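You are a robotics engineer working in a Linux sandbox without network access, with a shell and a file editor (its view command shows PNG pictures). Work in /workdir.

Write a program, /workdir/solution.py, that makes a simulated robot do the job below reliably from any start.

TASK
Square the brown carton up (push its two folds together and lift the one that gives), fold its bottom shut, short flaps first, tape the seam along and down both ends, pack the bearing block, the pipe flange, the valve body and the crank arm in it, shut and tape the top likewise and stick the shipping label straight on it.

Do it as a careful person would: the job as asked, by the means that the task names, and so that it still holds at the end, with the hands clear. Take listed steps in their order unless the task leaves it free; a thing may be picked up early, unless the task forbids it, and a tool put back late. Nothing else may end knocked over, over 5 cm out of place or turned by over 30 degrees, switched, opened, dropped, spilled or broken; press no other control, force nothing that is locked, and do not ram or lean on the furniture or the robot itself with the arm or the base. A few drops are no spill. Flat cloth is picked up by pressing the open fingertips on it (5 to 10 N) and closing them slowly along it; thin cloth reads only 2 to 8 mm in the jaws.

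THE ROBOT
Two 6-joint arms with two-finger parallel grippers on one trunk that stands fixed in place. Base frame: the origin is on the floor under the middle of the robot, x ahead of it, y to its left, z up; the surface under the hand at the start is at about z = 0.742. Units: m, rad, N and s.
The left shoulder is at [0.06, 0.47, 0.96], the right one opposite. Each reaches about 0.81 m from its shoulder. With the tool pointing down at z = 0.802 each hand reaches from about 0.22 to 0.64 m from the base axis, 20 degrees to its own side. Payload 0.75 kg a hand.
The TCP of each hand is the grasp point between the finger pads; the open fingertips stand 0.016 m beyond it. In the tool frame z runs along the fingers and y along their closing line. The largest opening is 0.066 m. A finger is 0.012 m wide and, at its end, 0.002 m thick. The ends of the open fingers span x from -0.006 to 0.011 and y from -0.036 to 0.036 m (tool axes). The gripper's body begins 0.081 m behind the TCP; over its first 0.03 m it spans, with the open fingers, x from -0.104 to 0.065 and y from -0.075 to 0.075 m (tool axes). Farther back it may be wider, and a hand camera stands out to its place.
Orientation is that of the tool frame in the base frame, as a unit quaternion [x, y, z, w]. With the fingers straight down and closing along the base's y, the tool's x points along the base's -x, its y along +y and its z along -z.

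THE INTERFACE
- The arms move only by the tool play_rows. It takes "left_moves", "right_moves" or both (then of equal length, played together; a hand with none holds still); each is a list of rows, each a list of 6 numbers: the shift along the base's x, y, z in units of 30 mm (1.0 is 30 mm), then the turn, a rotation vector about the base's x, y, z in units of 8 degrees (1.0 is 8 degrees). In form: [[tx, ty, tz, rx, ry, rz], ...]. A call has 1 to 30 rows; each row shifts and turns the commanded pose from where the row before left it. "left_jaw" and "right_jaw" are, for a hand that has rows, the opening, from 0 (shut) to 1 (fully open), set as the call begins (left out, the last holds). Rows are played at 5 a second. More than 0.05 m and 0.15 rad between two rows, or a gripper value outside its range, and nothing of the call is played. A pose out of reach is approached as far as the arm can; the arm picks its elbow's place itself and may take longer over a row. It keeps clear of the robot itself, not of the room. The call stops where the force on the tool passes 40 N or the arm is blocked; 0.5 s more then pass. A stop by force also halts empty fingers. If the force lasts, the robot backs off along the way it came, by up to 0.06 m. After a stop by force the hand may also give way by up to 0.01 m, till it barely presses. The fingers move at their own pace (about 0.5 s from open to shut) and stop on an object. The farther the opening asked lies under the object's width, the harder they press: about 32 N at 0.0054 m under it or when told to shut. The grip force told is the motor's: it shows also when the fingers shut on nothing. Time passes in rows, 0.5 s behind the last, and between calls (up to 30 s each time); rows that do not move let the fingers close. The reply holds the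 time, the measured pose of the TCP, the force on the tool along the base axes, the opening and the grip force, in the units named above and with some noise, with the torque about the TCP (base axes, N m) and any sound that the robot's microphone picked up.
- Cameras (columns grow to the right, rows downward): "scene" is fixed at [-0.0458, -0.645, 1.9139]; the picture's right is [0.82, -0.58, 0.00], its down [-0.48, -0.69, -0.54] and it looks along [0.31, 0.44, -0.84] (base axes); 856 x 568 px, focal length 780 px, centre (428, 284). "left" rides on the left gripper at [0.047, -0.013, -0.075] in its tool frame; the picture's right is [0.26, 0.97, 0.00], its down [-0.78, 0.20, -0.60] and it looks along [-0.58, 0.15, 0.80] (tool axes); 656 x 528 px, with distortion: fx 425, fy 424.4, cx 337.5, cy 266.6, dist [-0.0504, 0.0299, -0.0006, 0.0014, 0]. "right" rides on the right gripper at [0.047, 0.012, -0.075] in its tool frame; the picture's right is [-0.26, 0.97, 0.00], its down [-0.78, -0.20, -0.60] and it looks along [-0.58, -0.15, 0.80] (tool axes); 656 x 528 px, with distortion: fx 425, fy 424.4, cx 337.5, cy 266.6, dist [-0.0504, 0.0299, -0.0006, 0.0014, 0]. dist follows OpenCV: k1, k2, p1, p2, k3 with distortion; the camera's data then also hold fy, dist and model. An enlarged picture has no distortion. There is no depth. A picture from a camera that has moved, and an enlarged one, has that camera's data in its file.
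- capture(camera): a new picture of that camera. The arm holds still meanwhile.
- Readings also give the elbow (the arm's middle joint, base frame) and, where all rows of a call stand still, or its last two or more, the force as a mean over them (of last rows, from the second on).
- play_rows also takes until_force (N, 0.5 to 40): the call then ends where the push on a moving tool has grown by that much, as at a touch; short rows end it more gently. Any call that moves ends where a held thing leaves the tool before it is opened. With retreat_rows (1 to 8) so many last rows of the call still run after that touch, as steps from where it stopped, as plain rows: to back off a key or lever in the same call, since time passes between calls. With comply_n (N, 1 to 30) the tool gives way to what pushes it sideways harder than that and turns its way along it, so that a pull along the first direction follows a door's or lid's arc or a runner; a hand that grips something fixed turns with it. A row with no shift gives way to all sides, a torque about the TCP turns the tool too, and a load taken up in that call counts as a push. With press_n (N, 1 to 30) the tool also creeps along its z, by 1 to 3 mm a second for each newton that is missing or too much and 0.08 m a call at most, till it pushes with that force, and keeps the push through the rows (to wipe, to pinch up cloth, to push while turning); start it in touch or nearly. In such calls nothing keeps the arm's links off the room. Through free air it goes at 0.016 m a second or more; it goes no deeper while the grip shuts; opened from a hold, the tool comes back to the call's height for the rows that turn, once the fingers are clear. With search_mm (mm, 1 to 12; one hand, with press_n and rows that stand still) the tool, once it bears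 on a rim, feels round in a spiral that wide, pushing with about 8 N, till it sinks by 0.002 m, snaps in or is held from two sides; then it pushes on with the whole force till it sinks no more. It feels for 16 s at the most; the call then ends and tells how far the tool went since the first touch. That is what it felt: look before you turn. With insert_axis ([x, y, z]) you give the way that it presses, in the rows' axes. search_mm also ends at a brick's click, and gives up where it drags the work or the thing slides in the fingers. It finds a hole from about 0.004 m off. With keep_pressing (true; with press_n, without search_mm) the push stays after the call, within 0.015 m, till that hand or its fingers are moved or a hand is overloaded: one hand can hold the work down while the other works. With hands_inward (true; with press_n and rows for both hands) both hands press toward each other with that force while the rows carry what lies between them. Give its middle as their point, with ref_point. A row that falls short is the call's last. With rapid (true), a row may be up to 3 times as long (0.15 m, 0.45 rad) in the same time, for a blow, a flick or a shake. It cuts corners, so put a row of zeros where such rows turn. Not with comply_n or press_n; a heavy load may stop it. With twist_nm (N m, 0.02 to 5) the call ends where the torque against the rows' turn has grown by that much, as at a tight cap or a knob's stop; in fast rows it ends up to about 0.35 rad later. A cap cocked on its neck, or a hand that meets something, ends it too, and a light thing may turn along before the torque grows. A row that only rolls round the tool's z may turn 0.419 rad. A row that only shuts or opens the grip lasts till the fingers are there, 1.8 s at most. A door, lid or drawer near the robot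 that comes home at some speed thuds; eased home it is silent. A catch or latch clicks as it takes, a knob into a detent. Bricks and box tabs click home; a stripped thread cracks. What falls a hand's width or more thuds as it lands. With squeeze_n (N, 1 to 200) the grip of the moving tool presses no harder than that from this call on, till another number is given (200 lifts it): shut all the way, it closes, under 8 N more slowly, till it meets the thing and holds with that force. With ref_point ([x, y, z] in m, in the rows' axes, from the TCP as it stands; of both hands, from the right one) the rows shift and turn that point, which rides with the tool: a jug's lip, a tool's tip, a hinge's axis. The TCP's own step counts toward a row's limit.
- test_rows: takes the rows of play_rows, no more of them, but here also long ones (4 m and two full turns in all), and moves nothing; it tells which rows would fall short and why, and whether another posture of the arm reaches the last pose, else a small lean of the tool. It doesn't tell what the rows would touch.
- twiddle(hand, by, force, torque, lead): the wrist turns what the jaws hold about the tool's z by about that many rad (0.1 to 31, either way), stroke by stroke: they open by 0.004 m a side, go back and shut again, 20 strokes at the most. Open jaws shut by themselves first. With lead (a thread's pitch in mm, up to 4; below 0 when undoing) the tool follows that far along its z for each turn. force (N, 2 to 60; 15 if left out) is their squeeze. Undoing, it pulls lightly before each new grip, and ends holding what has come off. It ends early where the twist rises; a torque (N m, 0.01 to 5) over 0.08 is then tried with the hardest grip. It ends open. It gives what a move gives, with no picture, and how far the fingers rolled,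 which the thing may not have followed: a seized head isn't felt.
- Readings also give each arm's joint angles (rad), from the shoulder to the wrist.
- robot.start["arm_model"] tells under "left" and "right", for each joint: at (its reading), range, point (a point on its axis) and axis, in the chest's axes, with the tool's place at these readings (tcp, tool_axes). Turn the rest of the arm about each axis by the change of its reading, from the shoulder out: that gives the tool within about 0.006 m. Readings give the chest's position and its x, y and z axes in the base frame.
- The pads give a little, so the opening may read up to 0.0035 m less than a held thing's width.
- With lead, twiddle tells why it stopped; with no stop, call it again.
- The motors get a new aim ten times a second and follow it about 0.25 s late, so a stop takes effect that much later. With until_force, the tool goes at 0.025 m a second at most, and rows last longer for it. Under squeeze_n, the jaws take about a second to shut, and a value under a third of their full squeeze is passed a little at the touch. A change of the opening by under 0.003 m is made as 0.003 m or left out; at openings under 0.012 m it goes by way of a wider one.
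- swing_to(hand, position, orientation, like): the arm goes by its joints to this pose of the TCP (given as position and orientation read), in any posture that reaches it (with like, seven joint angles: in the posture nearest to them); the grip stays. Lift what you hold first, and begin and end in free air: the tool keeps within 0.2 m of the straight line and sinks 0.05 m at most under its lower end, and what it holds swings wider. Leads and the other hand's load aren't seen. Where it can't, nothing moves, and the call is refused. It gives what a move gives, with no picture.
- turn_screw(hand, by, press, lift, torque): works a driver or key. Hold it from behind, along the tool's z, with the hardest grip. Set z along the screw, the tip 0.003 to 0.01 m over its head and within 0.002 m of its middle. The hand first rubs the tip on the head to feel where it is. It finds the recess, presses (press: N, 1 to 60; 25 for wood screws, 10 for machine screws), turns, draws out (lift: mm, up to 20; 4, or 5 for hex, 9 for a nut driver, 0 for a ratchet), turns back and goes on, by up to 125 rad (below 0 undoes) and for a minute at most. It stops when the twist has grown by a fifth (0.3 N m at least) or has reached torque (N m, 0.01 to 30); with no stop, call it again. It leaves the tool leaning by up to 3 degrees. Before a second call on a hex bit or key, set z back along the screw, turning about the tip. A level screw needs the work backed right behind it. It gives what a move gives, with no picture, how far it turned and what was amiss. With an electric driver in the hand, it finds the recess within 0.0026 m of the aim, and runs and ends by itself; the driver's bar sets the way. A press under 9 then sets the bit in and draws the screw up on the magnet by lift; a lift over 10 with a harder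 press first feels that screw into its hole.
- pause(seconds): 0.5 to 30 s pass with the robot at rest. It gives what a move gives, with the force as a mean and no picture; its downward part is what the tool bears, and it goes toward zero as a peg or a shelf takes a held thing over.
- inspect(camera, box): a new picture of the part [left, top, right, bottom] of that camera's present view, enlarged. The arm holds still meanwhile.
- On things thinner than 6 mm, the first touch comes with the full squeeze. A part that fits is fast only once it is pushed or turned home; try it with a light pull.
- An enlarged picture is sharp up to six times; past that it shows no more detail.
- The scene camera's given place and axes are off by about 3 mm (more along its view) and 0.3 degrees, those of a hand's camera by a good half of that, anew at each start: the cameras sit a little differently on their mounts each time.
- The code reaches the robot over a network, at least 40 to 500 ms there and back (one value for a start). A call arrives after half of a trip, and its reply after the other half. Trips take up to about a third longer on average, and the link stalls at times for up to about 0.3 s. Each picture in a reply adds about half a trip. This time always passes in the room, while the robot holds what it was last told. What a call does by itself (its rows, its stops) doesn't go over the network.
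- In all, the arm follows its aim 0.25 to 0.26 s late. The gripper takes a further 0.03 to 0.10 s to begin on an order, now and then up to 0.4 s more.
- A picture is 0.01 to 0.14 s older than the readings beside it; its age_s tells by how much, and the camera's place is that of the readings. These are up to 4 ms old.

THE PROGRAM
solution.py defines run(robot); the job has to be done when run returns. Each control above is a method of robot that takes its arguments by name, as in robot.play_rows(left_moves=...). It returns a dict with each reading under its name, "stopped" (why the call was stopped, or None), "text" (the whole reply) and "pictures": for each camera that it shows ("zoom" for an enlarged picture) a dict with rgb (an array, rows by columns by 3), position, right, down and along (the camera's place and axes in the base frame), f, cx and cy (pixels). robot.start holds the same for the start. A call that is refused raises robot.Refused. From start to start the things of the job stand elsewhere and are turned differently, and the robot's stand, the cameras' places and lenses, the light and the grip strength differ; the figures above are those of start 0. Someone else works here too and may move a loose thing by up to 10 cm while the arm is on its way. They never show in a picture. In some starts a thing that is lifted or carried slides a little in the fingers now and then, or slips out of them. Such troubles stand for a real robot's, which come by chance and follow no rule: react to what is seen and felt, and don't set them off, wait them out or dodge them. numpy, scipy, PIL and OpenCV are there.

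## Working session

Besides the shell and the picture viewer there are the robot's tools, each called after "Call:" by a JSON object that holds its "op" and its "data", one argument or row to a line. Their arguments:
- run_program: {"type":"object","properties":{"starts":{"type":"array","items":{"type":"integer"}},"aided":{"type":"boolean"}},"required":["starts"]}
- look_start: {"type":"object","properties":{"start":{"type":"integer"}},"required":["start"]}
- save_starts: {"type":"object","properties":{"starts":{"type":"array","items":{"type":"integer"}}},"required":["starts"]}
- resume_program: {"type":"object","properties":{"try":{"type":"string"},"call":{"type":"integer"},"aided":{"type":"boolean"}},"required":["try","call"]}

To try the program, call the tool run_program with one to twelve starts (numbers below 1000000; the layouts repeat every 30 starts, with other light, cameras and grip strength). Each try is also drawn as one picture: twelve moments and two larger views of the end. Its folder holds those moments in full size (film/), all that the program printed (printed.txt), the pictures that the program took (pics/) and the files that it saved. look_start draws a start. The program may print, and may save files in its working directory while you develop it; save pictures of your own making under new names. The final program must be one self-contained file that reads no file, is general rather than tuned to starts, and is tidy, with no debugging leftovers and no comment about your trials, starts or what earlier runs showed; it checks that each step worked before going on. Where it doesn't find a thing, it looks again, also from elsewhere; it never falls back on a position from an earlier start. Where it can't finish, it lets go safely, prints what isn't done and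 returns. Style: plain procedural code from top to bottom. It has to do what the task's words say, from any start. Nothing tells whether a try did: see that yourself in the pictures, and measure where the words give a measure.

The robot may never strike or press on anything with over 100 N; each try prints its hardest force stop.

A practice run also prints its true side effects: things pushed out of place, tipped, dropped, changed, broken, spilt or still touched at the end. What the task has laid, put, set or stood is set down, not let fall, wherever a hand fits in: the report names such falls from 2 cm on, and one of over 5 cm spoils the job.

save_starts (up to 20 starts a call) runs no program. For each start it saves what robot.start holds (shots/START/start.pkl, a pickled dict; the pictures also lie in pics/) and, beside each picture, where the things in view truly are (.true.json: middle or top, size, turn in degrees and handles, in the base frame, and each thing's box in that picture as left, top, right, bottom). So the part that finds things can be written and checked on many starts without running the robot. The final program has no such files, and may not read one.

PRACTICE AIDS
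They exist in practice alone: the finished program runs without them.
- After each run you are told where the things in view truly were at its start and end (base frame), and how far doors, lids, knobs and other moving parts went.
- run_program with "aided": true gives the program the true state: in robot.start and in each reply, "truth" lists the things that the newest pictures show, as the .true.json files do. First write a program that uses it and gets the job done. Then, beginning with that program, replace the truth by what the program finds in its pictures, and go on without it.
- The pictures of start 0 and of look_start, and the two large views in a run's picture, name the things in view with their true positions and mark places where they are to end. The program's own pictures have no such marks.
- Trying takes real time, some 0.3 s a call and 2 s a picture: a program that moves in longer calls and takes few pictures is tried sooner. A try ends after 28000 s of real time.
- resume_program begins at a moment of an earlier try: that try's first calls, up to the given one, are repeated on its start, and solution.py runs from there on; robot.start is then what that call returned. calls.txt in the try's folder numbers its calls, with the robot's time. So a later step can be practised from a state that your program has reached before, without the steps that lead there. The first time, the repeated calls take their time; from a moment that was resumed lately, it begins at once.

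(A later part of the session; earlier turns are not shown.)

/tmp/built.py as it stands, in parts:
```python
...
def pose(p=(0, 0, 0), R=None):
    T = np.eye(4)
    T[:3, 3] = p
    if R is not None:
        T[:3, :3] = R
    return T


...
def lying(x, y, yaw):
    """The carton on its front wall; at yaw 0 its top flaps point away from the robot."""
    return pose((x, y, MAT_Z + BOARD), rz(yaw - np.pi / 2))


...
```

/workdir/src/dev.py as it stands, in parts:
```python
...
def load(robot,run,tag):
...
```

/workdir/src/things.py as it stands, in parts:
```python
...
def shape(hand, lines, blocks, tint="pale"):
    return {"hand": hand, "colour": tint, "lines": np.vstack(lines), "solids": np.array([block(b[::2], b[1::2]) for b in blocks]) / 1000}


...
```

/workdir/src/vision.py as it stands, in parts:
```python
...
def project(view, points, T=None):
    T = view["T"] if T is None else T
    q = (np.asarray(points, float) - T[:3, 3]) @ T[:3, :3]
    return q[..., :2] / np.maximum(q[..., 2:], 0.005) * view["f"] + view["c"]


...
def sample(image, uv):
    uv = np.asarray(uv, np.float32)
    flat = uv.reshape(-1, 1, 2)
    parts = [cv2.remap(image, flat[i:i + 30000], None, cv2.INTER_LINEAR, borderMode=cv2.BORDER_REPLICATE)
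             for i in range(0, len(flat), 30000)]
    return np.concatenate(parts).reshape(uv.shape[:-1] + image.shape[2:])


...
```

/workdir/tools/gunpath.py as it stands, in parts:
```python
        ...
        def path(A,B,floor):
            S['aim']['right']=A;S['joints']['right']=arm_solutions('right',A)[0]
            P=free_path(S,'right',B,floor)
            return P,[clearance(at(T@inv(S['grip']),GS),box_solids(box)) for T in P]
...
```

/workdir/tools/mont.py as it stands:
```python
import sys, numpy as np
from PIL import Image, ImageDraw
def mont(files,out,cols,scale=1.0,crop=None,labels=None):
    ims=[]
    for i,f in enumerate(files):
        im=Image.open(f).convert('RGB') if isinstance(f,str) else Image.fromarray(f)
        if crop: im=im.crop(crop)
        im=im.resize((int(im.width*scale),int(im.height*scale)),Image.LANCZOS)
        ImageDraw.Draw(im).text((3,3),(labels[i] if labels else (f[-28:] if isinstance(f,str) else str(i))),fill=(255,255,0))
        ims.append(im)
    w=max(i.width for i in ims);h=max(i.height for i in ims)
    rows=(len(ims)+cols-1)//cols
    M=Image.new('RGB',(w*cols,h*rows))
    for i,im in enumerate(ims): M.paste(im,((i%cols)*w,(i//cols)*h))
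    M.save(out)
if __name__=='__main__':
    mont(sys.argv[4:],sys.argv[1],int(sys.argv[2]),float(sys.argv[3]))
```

```bash
cd /workdir; grep -h "NEAR\|watch failed" runs/118_*/log.txt | awk '{k=$2" "$3" "$4; n[k]++; if(!(k in m)||$5<m[k]){m[k]=$5;l[k]=$0}} END{for(k in n) print n[k], l[k]}' | sort -k3
```

```text
1 NEAR put_part left carton 13 at 3 of 16 ends 51 50
6 NEAR put_part left things -3 at 1 of 29 ends 5 50
4 NEAR put_part right carton 5 at 6 of 38 ends 58 50
```

```bash
cd /workdir; cd runs/118_start124/pics; python3 /workdir/tools/mont.py /tmp/m.png 4 0.5 011_zoom.png 015_left.png 019_left.png 027_left.png 042_right.png 046_right.png 050_right.png 054_right.png 058_right.png 062_right.png 157_right.png 174_right.png; cd /workdir; cat runs/118_start124/log.txt | cut -c1-400; cat src/vision.py
```

```text
guess [0.3722, 0.0526, 0.1047]
calibrated [0.3759, 0.0585, 0.1344] [0.96, 1.0, 0.99, 0.91, 0.97, 0.99, 1.0, 0.29, 0.41, 0.64, 0.48, 0.95, 0.7] [0.2427, 0.3502, -0.3795, -2.529, -0.0512, -0.8923] [1.0541, 0.1044, -0.2949, -2.0023, -1.7926, -4.6315]
guess [0.3722, 0.0526, 0.1047]
calibrated [0.3762, 0.0585, 0.136] [0.97, 1.0, 0.98, 0.91, 0.92, 0.99, 0.99, 0.35, 0.54, 0.72, 0.89, 0.98, 0.55] [0.2098, 0.4433, -0.4943, -2.5466, -0.0143, -0.8212] [1.0267, 0.1542, -0.354, -2.0631, -1.7696, -4.7263]
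guess [0.3683, 0.0521, 0.1571]
calibrated [0.3763, 0.0583, 0.1355] [0.97, 0.99, 1.0, 0.93, 0.92, 0.99, 1.0, 0.75, 0.45, 0.96, 0.88, 0.95, 0.55] [0.2161, 0.4258, -0.4807, -2.5452, -0.0405, -0.8559] [1.0119, 0.2065, -0.4205, -2.0755, -1.7265, -4.6627]
!! FAILED seen Trouble("the flat carton can't be made out") 
FAILED None None None 
from geom import *

# ---------------------------------------------------------------- pictures

# The calibration: shift and turn of the scene camera, then for each arm six joint offsets and its camera's shift and turn.
ERRORS_AT = {"left": 6, "right": 18}
ARM_SPREAD = np.concatenate([vec(0.8, 0.5, 0.6, 2.5, 2.0, 2.5) * DEG, np.full(3, 0.002), np.full(3, 0.2 * DEG)])
ERRORS_SPREAD = np.concatenate([np.full(3, 0.004), np.full(3, 0.3 * DEG), ARM_SPREAD, ARM_SPREAD])
BOX_CORNERS = np.array([[i, j, k] for i in (0, 1) for j in (0, 1) for k in (0, 1)], float)
BOX_EDGES = [(a, a + b) for a in range(8) for b in (1, 2, 4) if not a & b]


def block(low, high):
    return np.asarray(low, float) + BOX_CORNERS * (np.asarray(high, float) - low)


def make_view(S, camera, picture, reply):
    """A picture without distortion, with its camera's true pose and a mask of what the robot hides."""
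    rgb = picture["rgb"]
    f, cx, cy = float(picture["f"]), float(picture["cx"]), float(picture["cy"])
    if "dist" in picture:
        K = np.array([[f, 0, cx], [0, picture["fy"], cy], [0, 0, 1]])
        rgb = cv2.undistort(rgb, K, np.asarray(picture["dist"], float), None,
                            np.array([[f, 0, cx], [0, f, cy], [0, 0, 1]]))
    u, _, vt = np.linalg.svd(np.column_stack([picture["right"], picture["down"], picture["along"]]))
    soft = cv2.GaussianBlur(rgb.astype(np.float32), (0, 0), 0.7)
    log = np.log(soft + 6)
    view = {"camera": camera, "rgb": rgb, "soft": soft, "f": f, "c": vec(cx, cy), "read": pose(picture["position"], u @ vt),
            "red": log[..., 0] - log[..., 1], "blue": log[..., 2] - log[..., 1], "light": log[..., 1],
            "jitter": np.repeat([0.001, 0.004], 3)}
    if camera == "scene":
        view["jitter"] = np.repeat([0.0005, 0.0008], 3) if S["scene known"] else ERRORS_SPREAD[:6]
    else:
        view["joints"] = read_joints(reply, camera)
    view["T"] = camera_pose(view, S["errors"])[0]
    hidden = np.zeros(rgb.shape[:2], np.uint8)
    for hand in HANDS:
        k = ERRORS_AT[hand]
        solids = robot_solids(hand, read_joints(reply, hand) + S["errors"][k:k + 6], reply[hand + "_grip_width"])
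        for solid in solids[:2] if hand == camera else solids:
            paint(hidden, view, solid)
    view["hidden"] = cv2.dilate(hidden, np.ones((9, 9), np.uint8))
    return view


def read_joints(reply, hand):
    return np.delete(np.array(reply[hand + "_joint angles"], float), 2)


def project(view, points, T=None):
    T = view["T"] if T is None else T
    q = (np.asarray(points, float) - T[:3, 3]) @ T[:3, :3]
    return q[..., :2] / np.maximum(q[..., 2:], 0.005) * view["f"] + view["c"]


def paint(mask, view, points, T=None, value=1):
    """Fill the outline of a convex solid, cut off just in front of the camera."""
    T = view["T"] if T is None else T
    depth = (points - T[:3, 3]) @ T[:3, 2] - 0.012
    if depth.max() <= 0:
        return
    if depth.min() < 0:
        a, b, da, db = points[depth > 0], points[depth <= 0], depth[depth > 0], depth[depth <= 0]
        share = (da[:, None] / (da[:, None] - db[None]))[..., None]
        points = np.vstack([a, (a[:, None] + share * (b[None] - a[:, None])).reshape(-1, 3)])
    uv = np.clip(project(view, points, T), -30000, 30000)
    cv2.fillConvexPoly(mask, cv2.convexHull(np.round(uv * 8).astype(np.int32)), value, cv2.LINE_8, 3)


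def sample(image, uv):
    uv = np.asarray(uv, np.float32)
    flat = uv.reshape(-1, 1, 2)
    parts = [cv2.remap(image, flat[i:i + 30000], None, cv2.INTER_LINEAR, borderMode=cv2.BORDER_REPLICATE)
             for i in range(0, len(flat), 30000)]
    return np.concatenate(parts).reshape(uv.shape[:-1] + image.shape[2:])


def ramp(x, low, high):
    return np.clip((x - low) / (high - low), 0, 1).astype(np.float32)


def colour(view, name):
    if name not in view:
        r, b = view["red"], view["blue"]
        if name == "card":
            view[name] = ramp(r - b, 0.18, 0.42) * ramp(r, 0.0, 0.1)
        elif name == "not bench":
            view[name] = ramp(r, -0.32, -0.12)
        elif name == "pale":
            view[name] = np.log(view["soft"].min(2) + 6)
    return view[name]


def finger_solids(opening):
    solids = []
    for s in (1, -1):
        end = block((-0.002, -0.001, 0.017), (0.011, 0.004, 0.017))[::2]
        root = block((-0.020, -0.001, -0.060), (0.028, 0.028, -0.060))[::2]
        solids.append((np.vstack([end, root]) + vec(0, opening / 2, 0)) * vec(1, s, 1))
    return solids


def outline_samples(view, T, solids, spacing):
    """Points on the outline of a set of blocks: corner numbers, the share between them and the outward normal."""
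    h, w = view["hidden"].shape
    mask = np.zeros((h, w), np.uint8)
    for solid in solids:
        paint(mask, view, solid, T)
    corners = solids.reshape(-1, 3)
    ahead = (corners - T[:3, 3]) @ T[:3, 2] > 0.02
    uv = project(view, corners, T)
    found = []
    for k in range(len(solids)):
        own = uv[8 * k:8 * k + 8]
        for a, b in BOX_EDGES:
            d = own[b] - own[a]
            length = np.hypot(*d)
            if length < spacing or not (ahead[8 * k + a] and ahead[8 * k + b]):
                continue
            n = vec(d[1], -d[0]) / length
            off = ((own - own[a]) @ n)[ahead[8 * k:8 * k + 8]]
            if off.max() > 1e-3:
                if off.min() < -1e-3:
                    continue
                n = -n
            count = min(int(length / spacing), 200)
            share = (np.arange(count) + 0.5) / count
            found.append(np.column_stack([np.full(count, 8 * k + a), np.full(count, 8 * k + b), share, np.tile(n, (count, 1))]))
    if not found:
        return np.zeros((0, 5))
    s = np.vstack(found)
    p = project(view, edge_points(corners, s), T)
    keep = (p[:, 0] > 4) & (p[:, 0] < w - 5) & (p[:, 1] > 4) & (p[:, 1] < h - 5)
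    s, p = s[keep], p[keep]
    keep = np.ones(len(s), bool)
    for step in (1.8, 3.5):
        q = np.round(p + step * s[:, 3:]).astype(int)
        keep &= mask[q[:, 1], q[:, 0]] == 0
    q = np.round(p).astype(int)
    return s[keep & (view["hidden"][q[:, 1], q[:, 0]] == 0)]


def line_samples(view, T, lines, spacing):
    """The same for lines that run anticlockwise round a face that is turned to the camera."""
    h, w = view["hidden"].shape
    d = np.diff(project(view, lines, T), axis=1)[:, 0]
    length = np.hypot(*d.T) + 1e-9
    counts = np.clip(np.round(length / spacing), 1, 100).astype(int)
    k = np.repeat(np.arange(len(lines)), counts)
    share = np.concatenate([(np.arange(count) + 0.5) / count for count in counts])
    s = np.column_stack([2 * k, 2 * k + 1, share, -d[k, 1] / length[k], d[k, 0] / length[k]])
    p = project(view, edge_points(lines.reshape(-1, 3), s), T)
    keep = (p[:, 0] > 4) & (p[:, 0] < w - 5) & (p[:, 1] > 4) & (p[:, 1] < h - 5)
    q = np.round(p[keep]).astype(int)
    return s[keep][view["hidden"][q[:, 1], q[:, 0]] == 0]


def edge_points(corners, s):
    a, b = corners[s[:, 0].astype(int)], corners[s[:, 1].astype(int)]
    return a + s[:, 2:3] * (b - a)


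def find_edges(view, name, p, n, span):
    """Along each normal, the offset of the nearest clear step from the colour to anything else, and its strength."""
    steps = np.arange(-int(span) - 3, int(span) + 3.01, 1.0)
    line = p[:, None] + steps[None, :, None] * n[:, None]
    score = sample(colour(view, name), line)
    hidden = sample(view["hidden"].astype(np.float32), line)
    fall = (score[:, :-6] + score[:, 1:-5] + score[:, 2:-4] - score[:, 4:-2] - score[:, 5:-1] - score[:, 6:]) / 3
    fall *= (hidden[:, :-6] + hidden[:, 6:]) < 0.01
    best = np.argmax(fall * (1 - 0.35 * np.abs(steps[3:-3]) / span), 1)
    strength = fall[np.arange(len(p)), best]
    offset = steps[3:-3][best]
    fine = np.arange(-3, 3.01, 0.5)
    rgb = sample(view["soft"], p[:, None] + (offset[:, None] + fine)[..., None] * n[:, None])
    slope = np.linalg.norm(rgb[:, 2:] - rgb[:, :-2], axis=2) ** 3 + 1e-6
    return offset + (slope @ fine[1:-1]) / slope.sum(1), strength


def camera_pose(view, errors):
    """Where the camera truly is, and how each calibration number shifts and turns it."""
    J = np.zeros((6, len(errors)))
    if view["camera"] == "scene":
        J[:, :6] = np.eye(6)
        T = view["read"]
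        return pose(T[:3, 3] + errors[:3], rot(errors[3:6]) @ T[:3, :3]), J
    hand, k = view["camera"], ERRORS_AT[view["camera"]]
    true, points, dirs = arm_chain(hand, view["joints"] + errors[k:k + 6])
    mount = inv(arm_chain(hand, view["joints"])[0]) @ view["read"]
    T = true @ pose(mount[:3, 3] + errors[k + 6:k + 9], rot(errors[k + 9:k + 12]) @ mount[:3, :3])
    J[:3, k:k + 6] = np.cross(dirs, T[:3, 3] - points).T
    J[3:, k:k + 6] = dirs.T
    J[:3, k + 6:k + 9] = J[3:, k + 9:k + 12] = true[:3, :3]
    return T, J


def fit_outlines(S, model, start, sigma, views, spans=(24, 14, 8, 5, 4), spacing=6, learn=False):
    """Fit the numbers of a model to the outlines seen in the views; model(x) is a list of (colour, blocks or lines).

    Returns the numbers, their spread and, for each view, the count of outline points and of those that agree
    with the picture. With learn, the calibration is fitted along with the model and kept."""
    start, sigma = np.asarray(start, float), np.asarray(sigma, float)
    n, m = len(start), len(S["errors"]) if learn else 0
    centre = np.concatenate([start, S["errors"][:m], np.zeros(6 * len(views))])
    prior = np.diag(np.concatenate([sigma, np.ones(m)] + [v["jitter"] for v in views]) ** -2.0)
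    prior[n:n + m, n:n + m] = np.linalg.inv(S["errors cov"])[:m, :m]
    z, H, counts = centre.copy(), prior, np.zeros((len(views), 2), int)
    for span in spans:
        groups = model(z[:n])
        nudged = [model(z[:n] + 1e-3 * sigma * e) for e in np.eye(n)]
        rows, misses, trusts, owners = [], [], [], []
        for i, view in enumerate(views):
            T, leverage = camera_pose(view, z[n:n + m] if learn else S["errors"])
            own = slice(n + m + 6 * i, n + m + 6 * i + 6)
            T = view["T"] = pose(T[:3, 3] + z[own][:3], rot(z[own][3:]) @ T[:3, :3])
            for g, (name, solids) in enumerate(groups):
                s = (line_samples if solids.shape[1] == 2 else outline_samples)(view, T, solids, spacing)
                if not len(s):
                    continue
                X = edge_points(solids.reshape(-1, 3), s)
                p, normal = project(view, X), s[:, 3:]
                offset, strength = find_edges(view, name, p, normal, span * max(1.0, view["f"] / 1100))
                depth = (X - T[:3, 3]) @ T[:3, 2]
                slope = np.column_stack([normal * view["f"], -np.sum(normal * (p - view["c"]), 1)])
                slope = slope / depth[:, None] @ T[:3, :3].T
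                J = np.zeros((len(s), len(z)))
                for k in range(n):
                    J[:, k] = np.sum(slope * (edge_points(nudged[k][g][1].reshape(-1, 3), s) - X), 1) / (1e-3 * sigma[k])
                J[:, own] = -np.hstack([slope, np.cross(X - T[:3, 3], slope)])
                J[:, n:n + m] = J[:, own] @ leverage[:, :m]
                coarse = max(1.0, view["f"] / 1100)
                rows.append(J / coarse)
                misses.append(-offset / coarse)
                trusts.append(ramp(strength, 0.2, 0.5))
                owners.append(np.full(len(s), i))
        if not rows:
            break
        J, r, trust, owner = np.vstack(rows), np.concatenate(misses), np.concatenate(trusts), np.concatenate(owners)
        step = np.zeros(len(z))
        for scale in np.maximum(span / vec(1.5, 2.5, 3.5, 4.5), 0.8):
            weight = trust / (1 + ((r + J @ step) / scale) ** 2) ** 2 / (4 * scale ** 2)
            H = J.T @ (weight[:, None] * J) + prior
            step = -np.linalg.solve(H, J.T @ (weight * r) + prior @ (z - centre))
        z = z + step
        good = (np.abs(r + J @ step) < 2.0) & (trust > 0.3)
        counts = np.array([[np.sum(owner == i), np.sum(good[owner == i])] for i in range(len(views))])
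    cov = np.linalg.inv(H)
    if learn:
        S["errors"], S["errors cov"] = z[n:n + m], cov[n:n + m, n:n + m]
    return z[:n], np.sqrt(np.diag(cov)[:n]), counts


def ground_map(view, image, z, xs, ys):
    """An image of the view laid on the level z, and where that level is seen."""
    X, Y = np.meshgrid(xs, ys, indexing="ij")
    points = np.stack([X, Y, np.full_like(X, z)], -1)
    uv = project(view, points).astype(np.float32)
    seen = cv2.remap(1 - view["hidden"], uv, None, cv2.INTER_NEAREST) > 0
    seen &= (points - view["T"][:3, 3]) @ view["T"][:3, 2] > 0.03
    return cv2.remap(image, uv, None, cv2.INTER_LINEAR), seen


def robot_solids(hand, q, opening):
    """Rough blocks round an arm, for telling which parts of a picture it hides."""
    T, points, dirs = arm_chain(hand, q)
    solids = [at(T, s) for s in finger_solids(opening)]
    solids.append(at(T, block((-0.045, -0.078, -0.125), (0.045, 0.078, -0.058))))
    solids.append(at(T, block((-0.125, -0.030, -0.150), (0.070, 0.035, -0.060))))
    solids.append(at(T, block((-0.050, -0.045, -0.230), (0.045, 0.045, -0.110))))
    for a, b in ((points[1], points[2]), (points[2], points[3])):
        solids.append(at(pose(a, axes(b - a, dirs[1])), block((-0.06, -0.05, -0.04), (0.045, 0.05, np.linalg.norm(b - a) + 0.02))))
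    solids.append(shoulder(hand) + block((-0.10, -0.10, -0.13), (0.10, 0.10, 0.03)))
    return solids


# ---------------------------------------------------------------- the carton

LENGTH, WIDTH, BOARD, FLAP = 0.220, 0.150, 0.0035, 0.0764
HALF_LONG, HALF_SHORT = 0.0506, 0.0468
WALLS = ("front", "right", "back", "left")


def wall_frames(fold):
    """Frames on the walls' inner faces: x along the wall, y towards the top flaps, z into the carton.

    The carton's own frame lies in the middle of the front wall's inner face."""
    frames, T = {}, pose((-LENGTH / 2, 0, 0))
    for k, wall in enumerate(WALLS):
        size = WIDTH if k % 2 else LENGTH
        frames[wall] = T @ pose((size / 2, 0, 0))
        T = T @ pose((size, 0, 0), ry(-(np.pi - fold if k % 2 else fold)))
    return frames


def flap_frame(frames, wall, end, angle):
    """Frame on a flap's crease, with end * y running out to its tip; end is -1 for the bottom, 1 for the top."""
    half = HALF_SHORT if wall in ("left", "right") else HALF_LONG
    return frames[wall] @ pose((0, end * half, -BOARD / 2), rot(EX * end * angle))


def carton_solids(T, fold, flaps):
    frames, solids = wall_frames(fold), []
    for k, wall in enumerate(WALLS):
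        size, half = (WIDTH / 2, HALF_SHORT) if k % 2 else (LENGTH / 2, HALF_LONG)
        solids.append(at(T @ frames[wall], block((-size, -half, -BOARD), (size, half, 0))))
        for end in (-1, 1):
            solids.append(at(T @ flap_frame(frames, wall, end, flaps.get((wall, end), 0.0)),
                             block((-size + 0.0025, 0, -BOARD / 2), (size - 0.0025, end * FLAP, BOARD / 2))))
    return np.array(solids)
```

View /tmp/m.png

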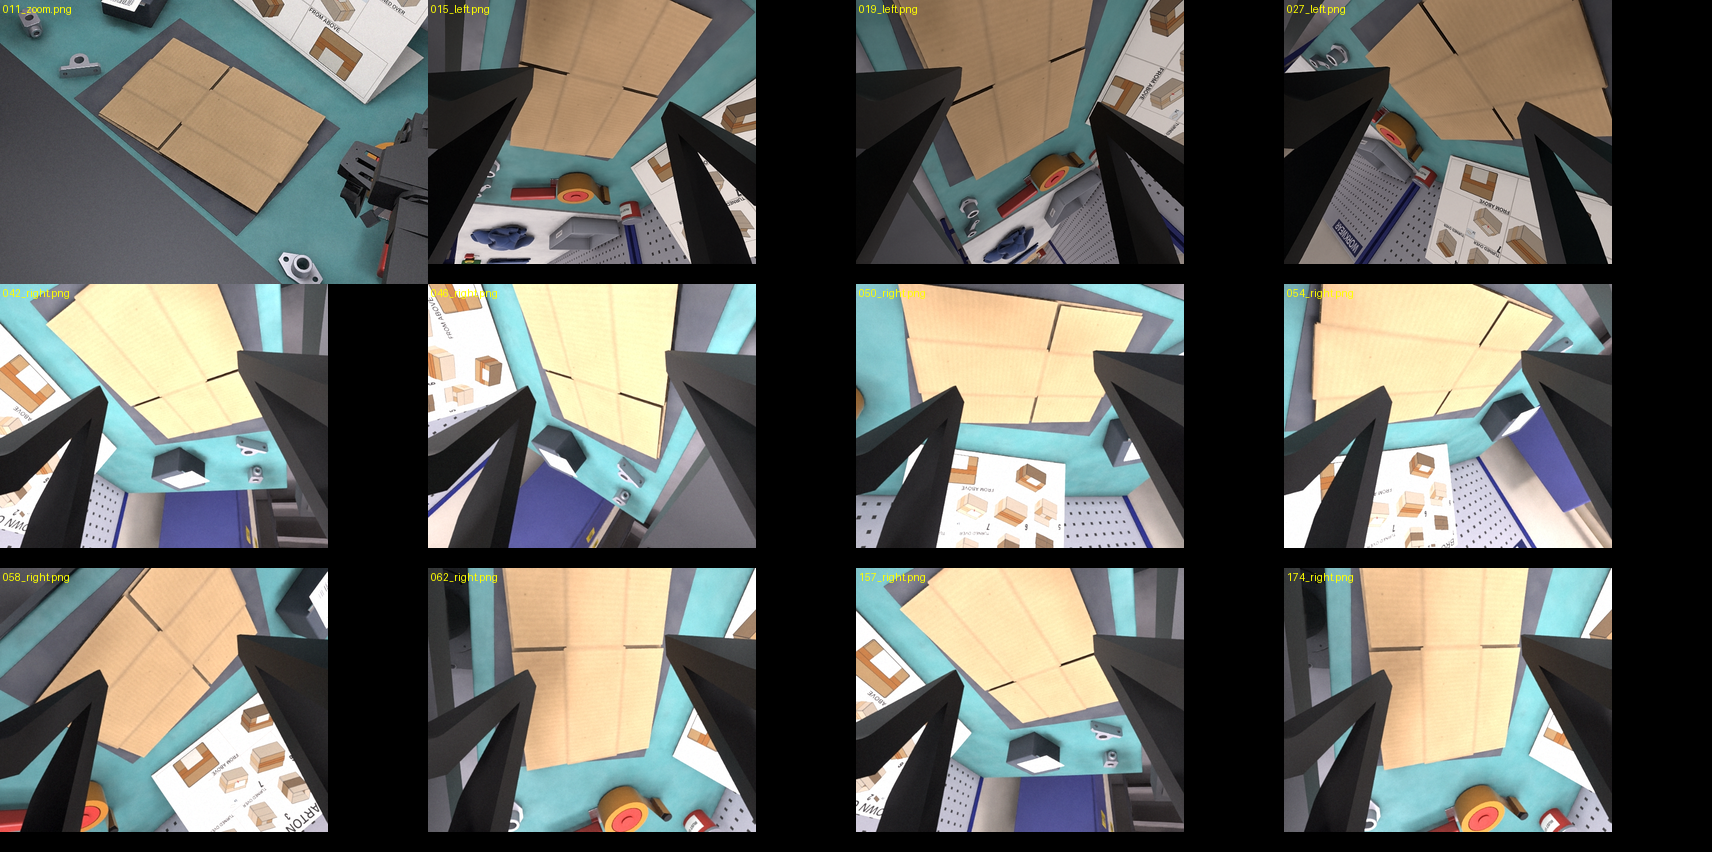

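Call:
{"op": "save_starts", "data": {
  "starts": [1000,1001,1002,1003,1004,1005,1006,1007,1008,1009,1010,1011,1012,1013,1014,1015,1016,1017,1018,1019]
}}

```text
shots/1000: start.pkl, pics/000_scene.true.json, pics/000_right.true.json, pics/000_left.true.json
shots/1001: start.pkl, pics/000_scene.true.json, pics/000_right.true.json, pics/000_left.true.json
shots/1002: start.pkl, pics/000_scene.true.json, pics/000_right.true.json, pics/000_left.true.json
shots/1003: start.pkl, pics/000_scene.true.json, pics/000_right.true.json, pics/000_left.true.json
shots/1004: start.pkl, pics/000_scene.true.json, pics/000_right.true.json, pics/000_left.true.json
shots/1005: start.pkl, pics/000_scene.true.json, pics/000_right.true.json, pics/000_left.true.json
shots/1006: start.pkl, pics/000_scene.true.json, pics/000_right.true.json, pics/000_left.true.json
shots/1007: start.pkl, pics/000_scene.true.json, pics/000_right.true.json, pics/000_left.true.json
shots/1008: start.pkl, pics/000_scene.true.json, pics/000_right.true.json, pics/000_left.true.json
shots/1009: start.pkl, pics/000_scene.true.json, pics/000_right.true.json, pics/000_left.true.json
shots/1010: start.pkl, pics/000_scene.true.json, pics/000_right.true.json, pics/000_left.true.json
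shots/1011: start.pkl, pics/000_scene.true.json, pics/000_right.true.json, pics/000_left.true.json
shots/1012: start.pkl, pics/000_scene.true.json, pics/000_right.true.json, pics/000_left.true.json
shots/1013: start.pkl, pics/000_scene.true.json, pics/000_right.true.json, pics/000_left.true.json
shots/1014: start.pkl, pics/000_scene.true.json, pics/000_right.true.json, pics/000_left.true.json
shots/1015: start.pkl, pics/000_scene.true.json, pics/000_right.true.json, pics/000_left.true.json
shots/1016: start.pkl, pics/000_scene.true.json, pics/000_right.true.json, pics/000_left.true.json
shots/1017: start.pkl, pics/000_scene.true.json, pics/000_right.true.json, pics/000_left.true.json
shots/1018: start.pkl, pics/000_scene.true.json, pics/000_right.true.json, pics/000_left.true.json
shots/1019: start.pkl, pics/000_scene.true.json, pics/000_right.true.json, pics/000_left.true.json
```

```bash
cd /workdir; ls shots | tr '\n' ' '; ls shots/1000 shots/1000/pics; grep -n 'colour(\|\["red"\]\|\["blue"\]\|\["light"\]\|"soft"' src/*.py | grep -v dev | cut -c1-170; df -h /workdir | tail -1
```

```text
0 1 10 1000 1001 1002 1003 1004 1005 1006 1007 1008 1009 1010 1011 1012 1013 1014 1015 1016 1017 1018 1019 11 12 13 14 15 16 17 18 19 2 20 21 22 23 24 25 26 27 28 29 3 4 5 6 7 8 9 shots/1000:
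pics
start.pkl

shots/1000/pics:
000_left.json
000_left.png
000_left.true.json
000_right.json
000_right.png
000_right.true.json
000_scene.json
000_scene.png
000_scene.true.json
src/carton.py:43:            known = np.where(view["hidden"] > 0, np.float32(0.6), colour(view, name))
src/gun.py:57:    images, camera = {"handle": view["red"] + view["blue"], "roll": -view["blue"]}, inv(tool(S, "right")) @ view["T"]
src/seam.py:41:        tint = sample(view["red"] - view["blue"], uv).reshape(len(along), 3, -1)
src/survey.py:38:        image, seen = ground_map(view, colour(view, name), z, GRID_X, GRID_Y)
src/things.py:77:    image, rises = cv2.GaussianBlur(colour(view, SHAPES[name]["colour"]), (0, 0), 1.2), {}
src/vision.py:28:    view = {"camera": camera, "rgb": rgb, "soft": soft, "f": f, "c": vec(cx, cy), "read": pose(picture["position"], u @ vt),
src/vision.py:82:def colour(view, name):
src/vision.py:84:        r, b = view["red"], view["blue"]
src/vision.py:90:            view[name] = np.log(view["soft"].min(2) + 6)
src/vision.py:167:    score = sample(colour(view, name), line)
src/vision.py:175:    rgb = sample(view["soft"], p[:, None] + (offset[:, None] + fine)[..., None] * n[:, None])
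/dev/vda        252G   11G   71G  14% /
```

Call:
{"op": "save_starts", "data": {
  "starts": [1020,1021,1022,1023,1024,1025,1026,1027,1028,1029,1030,1031,1032,1033,1034,1035,1036,1037,1038,1039]
}}

```text
shots/1020: start.pkl, pics/000_scene.true.json, pics/000_right.true.json, pics/000_left.true.json
shots/1021: start.pkl, pics/000_scene.true.json, pics/000_right.true.json, pics/000_left.true.json
shots/1022: start.pkl, pics/000_scene.true.json, pics/000_right.true.json, pics/000_left.true.json
shots/1023: start.pkl, pics/000_scene.true.json, pics/000_right.true.json, pics/000_left.true.json
shots/1024: start.pkl, pics/000_scene.true.json, pics/000_right.true.json, pics/000_left.true.json
shots/1025: start.pkl, pics/000_scene.true.json, pics/000_right.true.json, pics/000_left.true.json
shots/1026: start.pkl, pics/000_scene.true.json, pics/000_right.true.json, pics/000_left.true.json
shots/1027: start.pkl, pics/000_scene.true.json, pics/000_right.true.json, pics/000_left.true.json
shots/1028: start.pkl, pics/000_scene.true.json, pics/000_right.true.json, pics/000_left.true.json
shots/1029: start.pkl, pics/000_scene.true.json, pics/000_right.true.json, pics/000_left.true.json
shots/1030: start.pkl, pics/000_scene.true.json, pics/000_right.true.json, pics/000_left.true.json
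shots/1031: start.pkl, pics/000_scene.true.json, pics/000_right.true.json, pics/000_left.true.json
shots/1032: start.pkl, pics/000_scene.true.json, pics/000_right.true.json, pics/000_left.true.json
shots/1033: start.pkl, pics/000_scene.true.json, pics/000_right.true.json, pics/000_left.true.json
shots/1034: start.pkl, pics/000_scene.true.json, pics/000_right.true.json, pics/000_left.true.json
shots/1035: start.pkl, pics/000_scene.true.json, pics/000_right.true.json, pics/000_left.true.json
shots/1036: start.pkl, pics/000_scene.true.json, pics/000_right.true.json, pics/000_left.true.json
shots/1037: start.pkl, pics/000_scene.true.json, pics/000_right.true.json, pics/000_left.true.json
shots/1038: start.pkl, pics/000_scene.true.json, pics/000_right.true.json, pics/000_left.true.json
shots/1039: start.pkl, pics/000_scene.true.json, pics/000_right.true.json, pics/000_left.true.json
```

Call:
{"op": "save_starts", "data": {
  "starts": [1040,1041,1042,1043,1044,1045,1046,1047,1048,1049,1050,1051,1052,1053,1054,1055,1056,1057,1058,1059]
}}

```text
shots/1040: start.pkl, pics/000_scene.true.json, pics/000_right.true.json, pics/000_left.true.json
shots/1041: start.pkl, pics/000_scene.true.json, pics/000_right.true.json, pics/000_left.true.json
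shots/1042: start.pkl, pics/000_scene.true.json, pics/000_right.true.json, pics/000_left.true.json
shots/1043: start.pkl, pics/000_scene.true.json, pics/000_right.true.json, pics/000_left.true.json
shots/1044: start.pkl, pics/000_scene.true.json, pics/000_right.true.json, pics/000_left.true.json
shots/1045: start.pkl, pics/000_scene.true.json, pics/000_right.true.json, pics/000_left.true.json
shots/1046: start.pkl, pics/000_scene.true.json, pics/000_right.true.json, pics/000_left.true.json
shots/1047: start.pkl, pics/000_scene.true.json, pics/000_right.true.json, pics/000_left.true.json
shots/1048: start.pkl, pics/000_scene.true.json, pics/000_right.true.json, pics/000_left.true.json
shots/1049: start.pkl, pics/000_scene.true.json, pics/000_right.true.json, pics/000_left.true.json
shots/1050: start.pkl, pics/000_scene.true.json, pics/000_right.true.json, pics/000_left.true.json
shots/1051: start.pkl, pics/000_scene.true.json, pics/000_right.true.json, pics/000_left.true.json
shots/1052: start.pkl, pics/000_scene.true.json, pics/000_right.true.json, pics/000_left.true.json
shots/1053: start.pkl, pics/000_scene.true.json, pics/000_right.true.json, pics/000_left.true.json
shots/1054: start.pkl, pics/000_scene.true.json, pics/000_right.true.json, pics/000_left.true.json
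shots/1055: start.pkl, pics/000_scene.true.json, pics/000_right.true.json, pics/000_left.true.json
shots/1056: start.pkl, pics/000_scene.true.json, pics/000_right.true.json, pics/000_left.true.json
shots/1057: start.pkl, pics/000_scene.true.json, pics/000_right.true.json, pics/000_left.true.json
shots/1058: start.pkl, pics/000_scene.true.json, pics/000_right.true.json, pics/000_left.true.json
shots/1059: start.pkl, pics/000_scene.true.json, pics/000_right.true.json, pics/000_left.true.json
```

Call:
{"op": "save_starts", "data": {
  "starts": [1060,1061,1062,1063,1064,1065,1066,1067,1068,1069,1070,1071,1072,1073,1074,1075,1076,1077,1078,1079]
}}

```text
shots/1060: start.pkl, pics/000_scene.true.json, pics/000_right.true.json, pics/000_left.true.json
shots/1061: start.pkl, pics/000_scene.true.json, pics/000_right.true.json, pics/000_left.true.json
shots/1062: start.pkl, pics/000_scene.true.json, pics/000_right.true.json, pics/000_left.true.json
shots/1063: start.pkl, pics/000_scene.true.json, pics/000_right.true.json, pics/000_left.true.json
shots/1064: start.pkl, pics/000_scene.true.json, pics/000_right.true.json, pics/000_left.true.json
shots/1065: start.pkl, pics/000_scene.true.json, pics/000_right.true.json, pics/000_left.true.json
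shots/1066: start.pkl, pics/000_scene.true.json, pics/000_right.true.json, pics/000_left.true.json
shots/1067: start.pkl, pics/000_scene.true.json, pics/000_right.true.json, pics/000_left.true.json
shots/1068: start.pkl, pics/000_scene.true.json, pics/000_right.true.json, pics/000_left.true.json
shots/1069: start.pkl, pics/000_scene.true.json, pics/000_right.true.json, pics/000_left.true.json
shots/1070: start.pkl, pics/000_scene.true.json, pics/000_right.true.json, pics/000_left.true.json
shots/1071: start.pkl, pics/000_scene.true.json, pics/000_right.true.json, pics/000_left.true.json
shots/1072: start.pkl, pics/000_scene.true.json, pics/000_right.true.json, pics/000_left.true.json
shots/1073: start.pkl, pics/000_scene.true.json, pics/000_right.true.json, pics/000_left.true.json
shots/1074: start.pkl, pics/000_scene.true.json, pics/000_right.true.json, pics/000_left.true.json
shots/1075: start.pkl, pics/000_scene.true.json, pics/000_right.true.json, pics/000_left.true.json
shots/1076: start.pkl, pics/000_scene.true.json, pics/000_right.true.json, pics/000_left.true.json
shots/1077: start.pkl, pics/000_scene.true.json, pics/000_right.true.json, pics/000_left.true.json
shots/1078: start.pkl, pics/000_scene.true.json, pics/000_right.true.json, pics/000_left.true.json
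shots/1079: start.pkl, pics/000_scene.true.json, pics/000_right.true.json, pics/000_left.true.json
```

Call:
{"op": "save_starts", "data": {
  "starts": [1080,1081,1082,1083,1084,1085,1086,1087,1088,1089,1090,1091,1092,1093,1094,1095,1096,1097,1098,1099]
}}

```text
shots/1080: start.pkl, pics/000_scene.true.json, pics/000_right.true.json, pics/000_left.true.json
shots/1081: start.pkl, pics/000_scene.true.json, pics/000_right.true.json, pics/000_left.true.json
shots/1082: start.pkl, pics/000_scene.true.json, pics/000_right.true.json, pics/000_left.true.json
shots/1083: start.pkl, pics/000_scene.true.json, pics/000_right.true.json, pics/000_left.true.json
shots/1084: start.pkl, pics/000_scene.true.json, pics/000_right.true.json, pics/000_left.true.json
shots/1085: start.pkl, pics/000_scene.true.json, pics/000_right.true.json, pics/000_left.true.json
shots/1086: start.pkl, pics/000_scene.true.json, pics/000_right.true.json, pics/000_left.true.json
shots/1087: start.pkl, pics/000_scene.true.json, pics/000_right.true.json, pics/000_left.true.json
shots/1088: start.pkl, pics/000_scene.true.json, pics/000_right.true.json, pics/000_left.true.json
shots/1089: start.pkl, pics/000_scene.true.json, pics/000_right.true.json, pics/000_left.true.json
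shots/1090: start.pkl, pics/000_scene.true.json, pics/000_right.true.json, pics/000_left.true.json
shots/1091: start.pkl, pics/000_scene.true.json, pics/000_right.true.json, pics/000_left.true.json
shots/1092: start.pkl, pics/000_scene.true.json, pics/000_right.true.json, pics/000_left.true.json
shots/1093: start.pkl, pics/000_scene.true.json, pics/000_right.true.json, pics/000_left.true.json
shots/1094: start.pkl, pics/000_scene.true.json, pics/000_right.true.json, pics/000_left.true.json
shots/1095: start.pkl, pics/000_scene.true.json, pics/000_right.true.json, pics/000_left.true.json
shots/1096: start.pkl, pics/000_scene.true.json, pics/000_right.true.json, pics/000_left.true.json
shots/1097: start.pkl, pics/000_scene.true.json, pics/000_right.true.json, pics/000_left.true.json
shots/1098: start.pkl, pics/000_scene.true.json, pics/000_right.true.json, pics/000_left.true.json
shots/1099: start.pkl, pics/000_scene.true.json, pics/000_right.true.json, pics/000_left.true.json
```

```bash
cd /workdir; cat > tools/cams.py <<'EOF'
import glob,json,sys,cv2,numpy as np,pickle,os
sys.path[:0]=['/workdir/src']
from main import *
lay=pickle.load(open('tools/layouts.pkl','rb'))
rows=[];seen=set()
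for d in sorted(glob.glob('shots/*'))+sorted(glob.glob('runs/1[01]*_start*')):
    s=int(d.split('start')[-1].split('/')[-1])
    if s in seen or not os.path.exists(d+'/pics/000_left.json'): continue
    c=lay[s%30]['brown carton'];T=lying(c['centre'][0],c['centre'][1],(c['yaw']+90)*DEG)
    P=at(T,np.array([(u,v,.008) for u in np.linspace(-.08,.23,25) for v in np.linspace(-.1,.1,15)]))
    seen.add(s)
    for cam in('left','right','scene'):
        j=json.load(open(f'{d}/pics/000_{cam}.json'));im=cv2.imread(f'{d}/pics/000_{cam}.png')[...,::-1]
        v={'T':pose(j['position'],np.column_stack([j['right'],j['down'],j['along']])),'f':j['f'],'c':vec(j['cx'],j['cy'])}
        uv=project(v,P);k=(uv[:,0]>5)&(uv[:,0]<im.shape[1]-5)&(uv[:,1]>5)&(uv[:,1]<im.shape[0]-5)
        if k.sum()<20: continue
        px=sample(cv2.GaussianBlur(im.astype('f4'),(0,0),1.5),uv[k]);px=px[(px[:,0]>px[:,2]*1.15)&(px[:,0]>50)]
        if len(px)<15: continue
        m=np.median(px,0);l=np.log(m+6);rows.append((s,cam,*m.round(),l[0]-l[1],l[2]-l[1],l[0]-l[2]))
pickle.dump(rows,open('tools/cams.pkl','wb'))
print(len(rows),len(seen))
f=lambda r:'%d %s %d %d %d r %.2f b %.2f r-b %.2f'%r
for name,key in(('bright',lambda r:-r[3]),('dark',lambda r:r[3]),('low r',lambda r:r[5]),('high r',lambda r:-r[5]),('low r-b',lambda r:r[7])):
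    print(name);[print('  ',f(r)) for r in sorted(rows,key=key)[:9]]
print(np.percentile([r[3] for r in rows],[5,25,50,75,95]))
EOF
python3 tools/cams.py
```

```text
587 199
bright
   95 left 254 216 163 r 0.16 b -0.27 r-b 0.43
   1032 scene 252 208 157 r 0.19 b -0.28 r-b 0.46
   1000 right 247 207 151 r 0.18 b -0.30 r-b 0.48
   62 scene 248 206 150 r 0.18 b -0.30 r-b 0.49
   30 left 252 203 159 r 0.21 b -0.24 r-b 0.45
   1037 left 248 195 140 r 0.23 b -0.32 r-b 0.55
   1093 right 245 195 133 r 0.22 b -0.37 r-b 0.59
   25 right 241 195 139 r 0.21 b -0.32 r-b 0.53
   124 right 240 193 147 r 0.21 b -0.26 r-b 0.47
dark
   14 right 108 83 57 r 0.24 b -0.34 r-b 0.59
   3 scene 131 103 71 r 0.23 b -0.35 r-b 0.58
   85 left 132 103 73 r 0.23 b -0.33 r-b 0.56
   1065 right 130 111 81 r 0.15 b -0.30 r-b 0.45
   149 left 142 111 82 r 0.23 b -0.29 r-b 0.52
   1023 right 142 112 78 r 0.22 b -0.34 r-b 0.57
   72 left 140 112 82 r 0.21 b -0.30 r-b 0.51
   1066 scene 140 113 83 r 0.20 b -0.29 r-b 0.49
   138 left 150 116 83 r 0.24 b -0.32 r-b 0.56
low r
   1076 left 176 160 132 r 0.10 b -0.18 r-b 0.28
   1069 left 203 177 137 r 0.13 b -0.25 r-b 0.38
   126 scene 163 142 105 r 0.14 b -0.29 r-b 0.42
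   1048 right 159 138 105 r 0.14 b -0.26 r-b 0.40
   120 left 163 141 111 r 0.14 b -0.23 r-b 0.37
   1035 right 185 160 123 r 0.14 b -0.25 r-b 0.39
   7 right 168 145 117 r 0.14 b -0.21 r-b 0.35
   1078 scene 196 168 133 r 0.15 b -0.22 r-b 0.37
   1026 left 151 129 96 r 0.15 b -0.27 r-b 0.42
high r
   1052 right 196 140 94 r 0.33 b -0.37 r-b 0.70
   1051 scene 245 176 118 r 0.32 b -0.38 r-b 0.70
   91 left 229 168 114 r 0.30 b -0.37 r-b 0.68
   54 right 216 158 110 r 0.30 b -0.35 r-b 0.65
   1058 right 232 171 115 r 0.30 b -0.38 r-b 0.68
   143 scene 214 158 107 r 0.29 b -0.38 r-b 0.67
   130 scene 226 168 111 r 0.29 b -0.40 r-b 0.69
   143 left 199 148 99 r 0.29 b -0.38 r-b 0.67
   81 scene 212 158 107 r 0.29 b -0.37 r-b 0.66
low r-b
   1076 left 176 160 132 r 0.10 b -0.18 r-b 0.28
   7 right 168 145 117 r 0.14 b -0.21 r-b 0.35
   1078 scene 196 168 133 r 0.15 b -0.22 r-b 0.37
   120 left 163 141 111 r 0.14 b -0.23 r-b 0.37
   1069 left 203 177 137 r 0.13 b -0.25 r-b 0.38
   1095 scene 170 142 114 r 0.17 b -0.21 r-b 0.38
   20 right 150 128 100 r 0.15 b -0.24 r-b 0.39
   1035 right 185 160 123 r 0.14 b -0.25 r-b 0.39
   7 scene 225 185 150 r 0.19 b -0.20 r-b 0.39
[126. 139. 148. 159. 178.]
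```

```bash
cd /workdir; python3 tools/mont.py /tmp/m.png 4 0.5 shots/1076/pics/000_left.png shots/7/pics/000_right.png shots/1052/pics/000_right.png shots/14/pics/000_right.png runs/115_start95/pics/015_left.png runs/118_start124/pics/000_right.png runs/118_start124/pics/007_right.png shots/1000/pics/000_right.png
python3 - <<'EOF'
import cv2,numpy as np,glob
for f in sorted(glob.glob('/workdir/runs/118_start124/pics/0[0-6]*_right.png'))+sorted(glob.glob('/workdir/runs/115_start95/pics/0[0-3]*_left.png')):
    im=cv2.imread(f)[...,::-1].astype('f4');s=cv2.GaussianBlur(im,(0,0),1.5)
    k=(s[...,0]>s[...,2]*1.2)&(s[...,0]>150)
    print(f[14:],np.median(s[k],0).round(),np.percentile(s[k],90,axis=0).round(),'mean',im.mean().round(),'lin',((im/255)**2.2).mean().round(3),'med',np.median(im.mean(2)).round())
EOF
```

```text
118_start124/pics/000_right.png [234. 190. 146.] [254. 215. 167.] mean 148.0 lin 0.406 med 159.0
118_start124/pics/007_right.png [254. 226. 177.] [255. 236. 186.] mean 150.0 lin 0.418 med 174.0
118_start124/pics/042_right.png [254. 249. 195.] [255. 253. 199.] mean 153.0 lin 0.437 med 171.0
118_start124/pics/046_right.png [254. 249. 195.] [255. 254. 200.] mean 154.0 lin 0.441 med 151.0
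118_start124/pics/050_right.png [254. 226. 176.] [255. 240. 188.] mean 161.0 lin 0.473 med 185.0
118_start124/pics/054_right.png [254. 238. 185.] [255. 245. 192.] mean 165.0 lin 0.496 med 200.0
118_start124/pics/058_right.png [241. 196. 150.] [250. 204. 158.] mean 137.0 lin 0.362 med 146.0
118_start124/pics/062_right.png [254. 217. 169.] [255. 234. 183.] mean 142.0 lin 0.381 med 170.0
115_start95/pics/000_left.png [254. 216. 164.] [255. 226. 171.] mean 147.0 lin 0.394 med 166.0
115_start95/pics/006_left.png [254. 221. 167.] [255. 232. 176.] mean 156.0 lin 0.447 med 184.0
115_start95/pics/014_left.png [254. 220. 166.] [255. 232. 176.] mean 154.0 lin 0.442 med 186.0
115_start95/pics/018_left.png [250. 204. 154.] [254. 215. 164.] mean 147.0 lin 0.406 med 172.0
115_start95/pics/022_left.png [254. 216. 164.] [255. 233. 178.] mean 155.0 lin 0.442 med 180.0
115_start95/pics/026_left.png [254. 212. 160.] [255. 229. 175.] mean 164.0 lin 0.495 med 200.0
115_start95/pics/030_left.png [254. 223. 168.] [255. 233. 177.] mean 149.0 lin 0.41 med 165.0
115_start95/pics/033_left.png [254. 232. 175.] [255. 243. 184.] mean 146.0 lin 0.393 med 174.0Traceback (most recent call last):
  File "/workdir/tools/mont.py", line 17, in <module>
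    mont(sys.argv[4:],sys.argv[1],int(sys.argv[2]),float(sys.argv[3]))
    ~~~~^^^^^^^^^^^^^^^^^^^^^^^^^^^^^^^^^^^^^^^^^^^^^^^^^^^^^^^^^^^^^^
  File "/workdir/tools/mont.py", line 6, in mont
    im=Image.open(f).convert('RGB') if isinstance(f,str) else Image.fromarray(f)
       ~~~~~~~~~~^^^
    fp = builtins.open(filename, "rb")
FileNotFoundError: [Errno 2] No such file or directory: 'runs/115_start95/pics/015_left.png'
```

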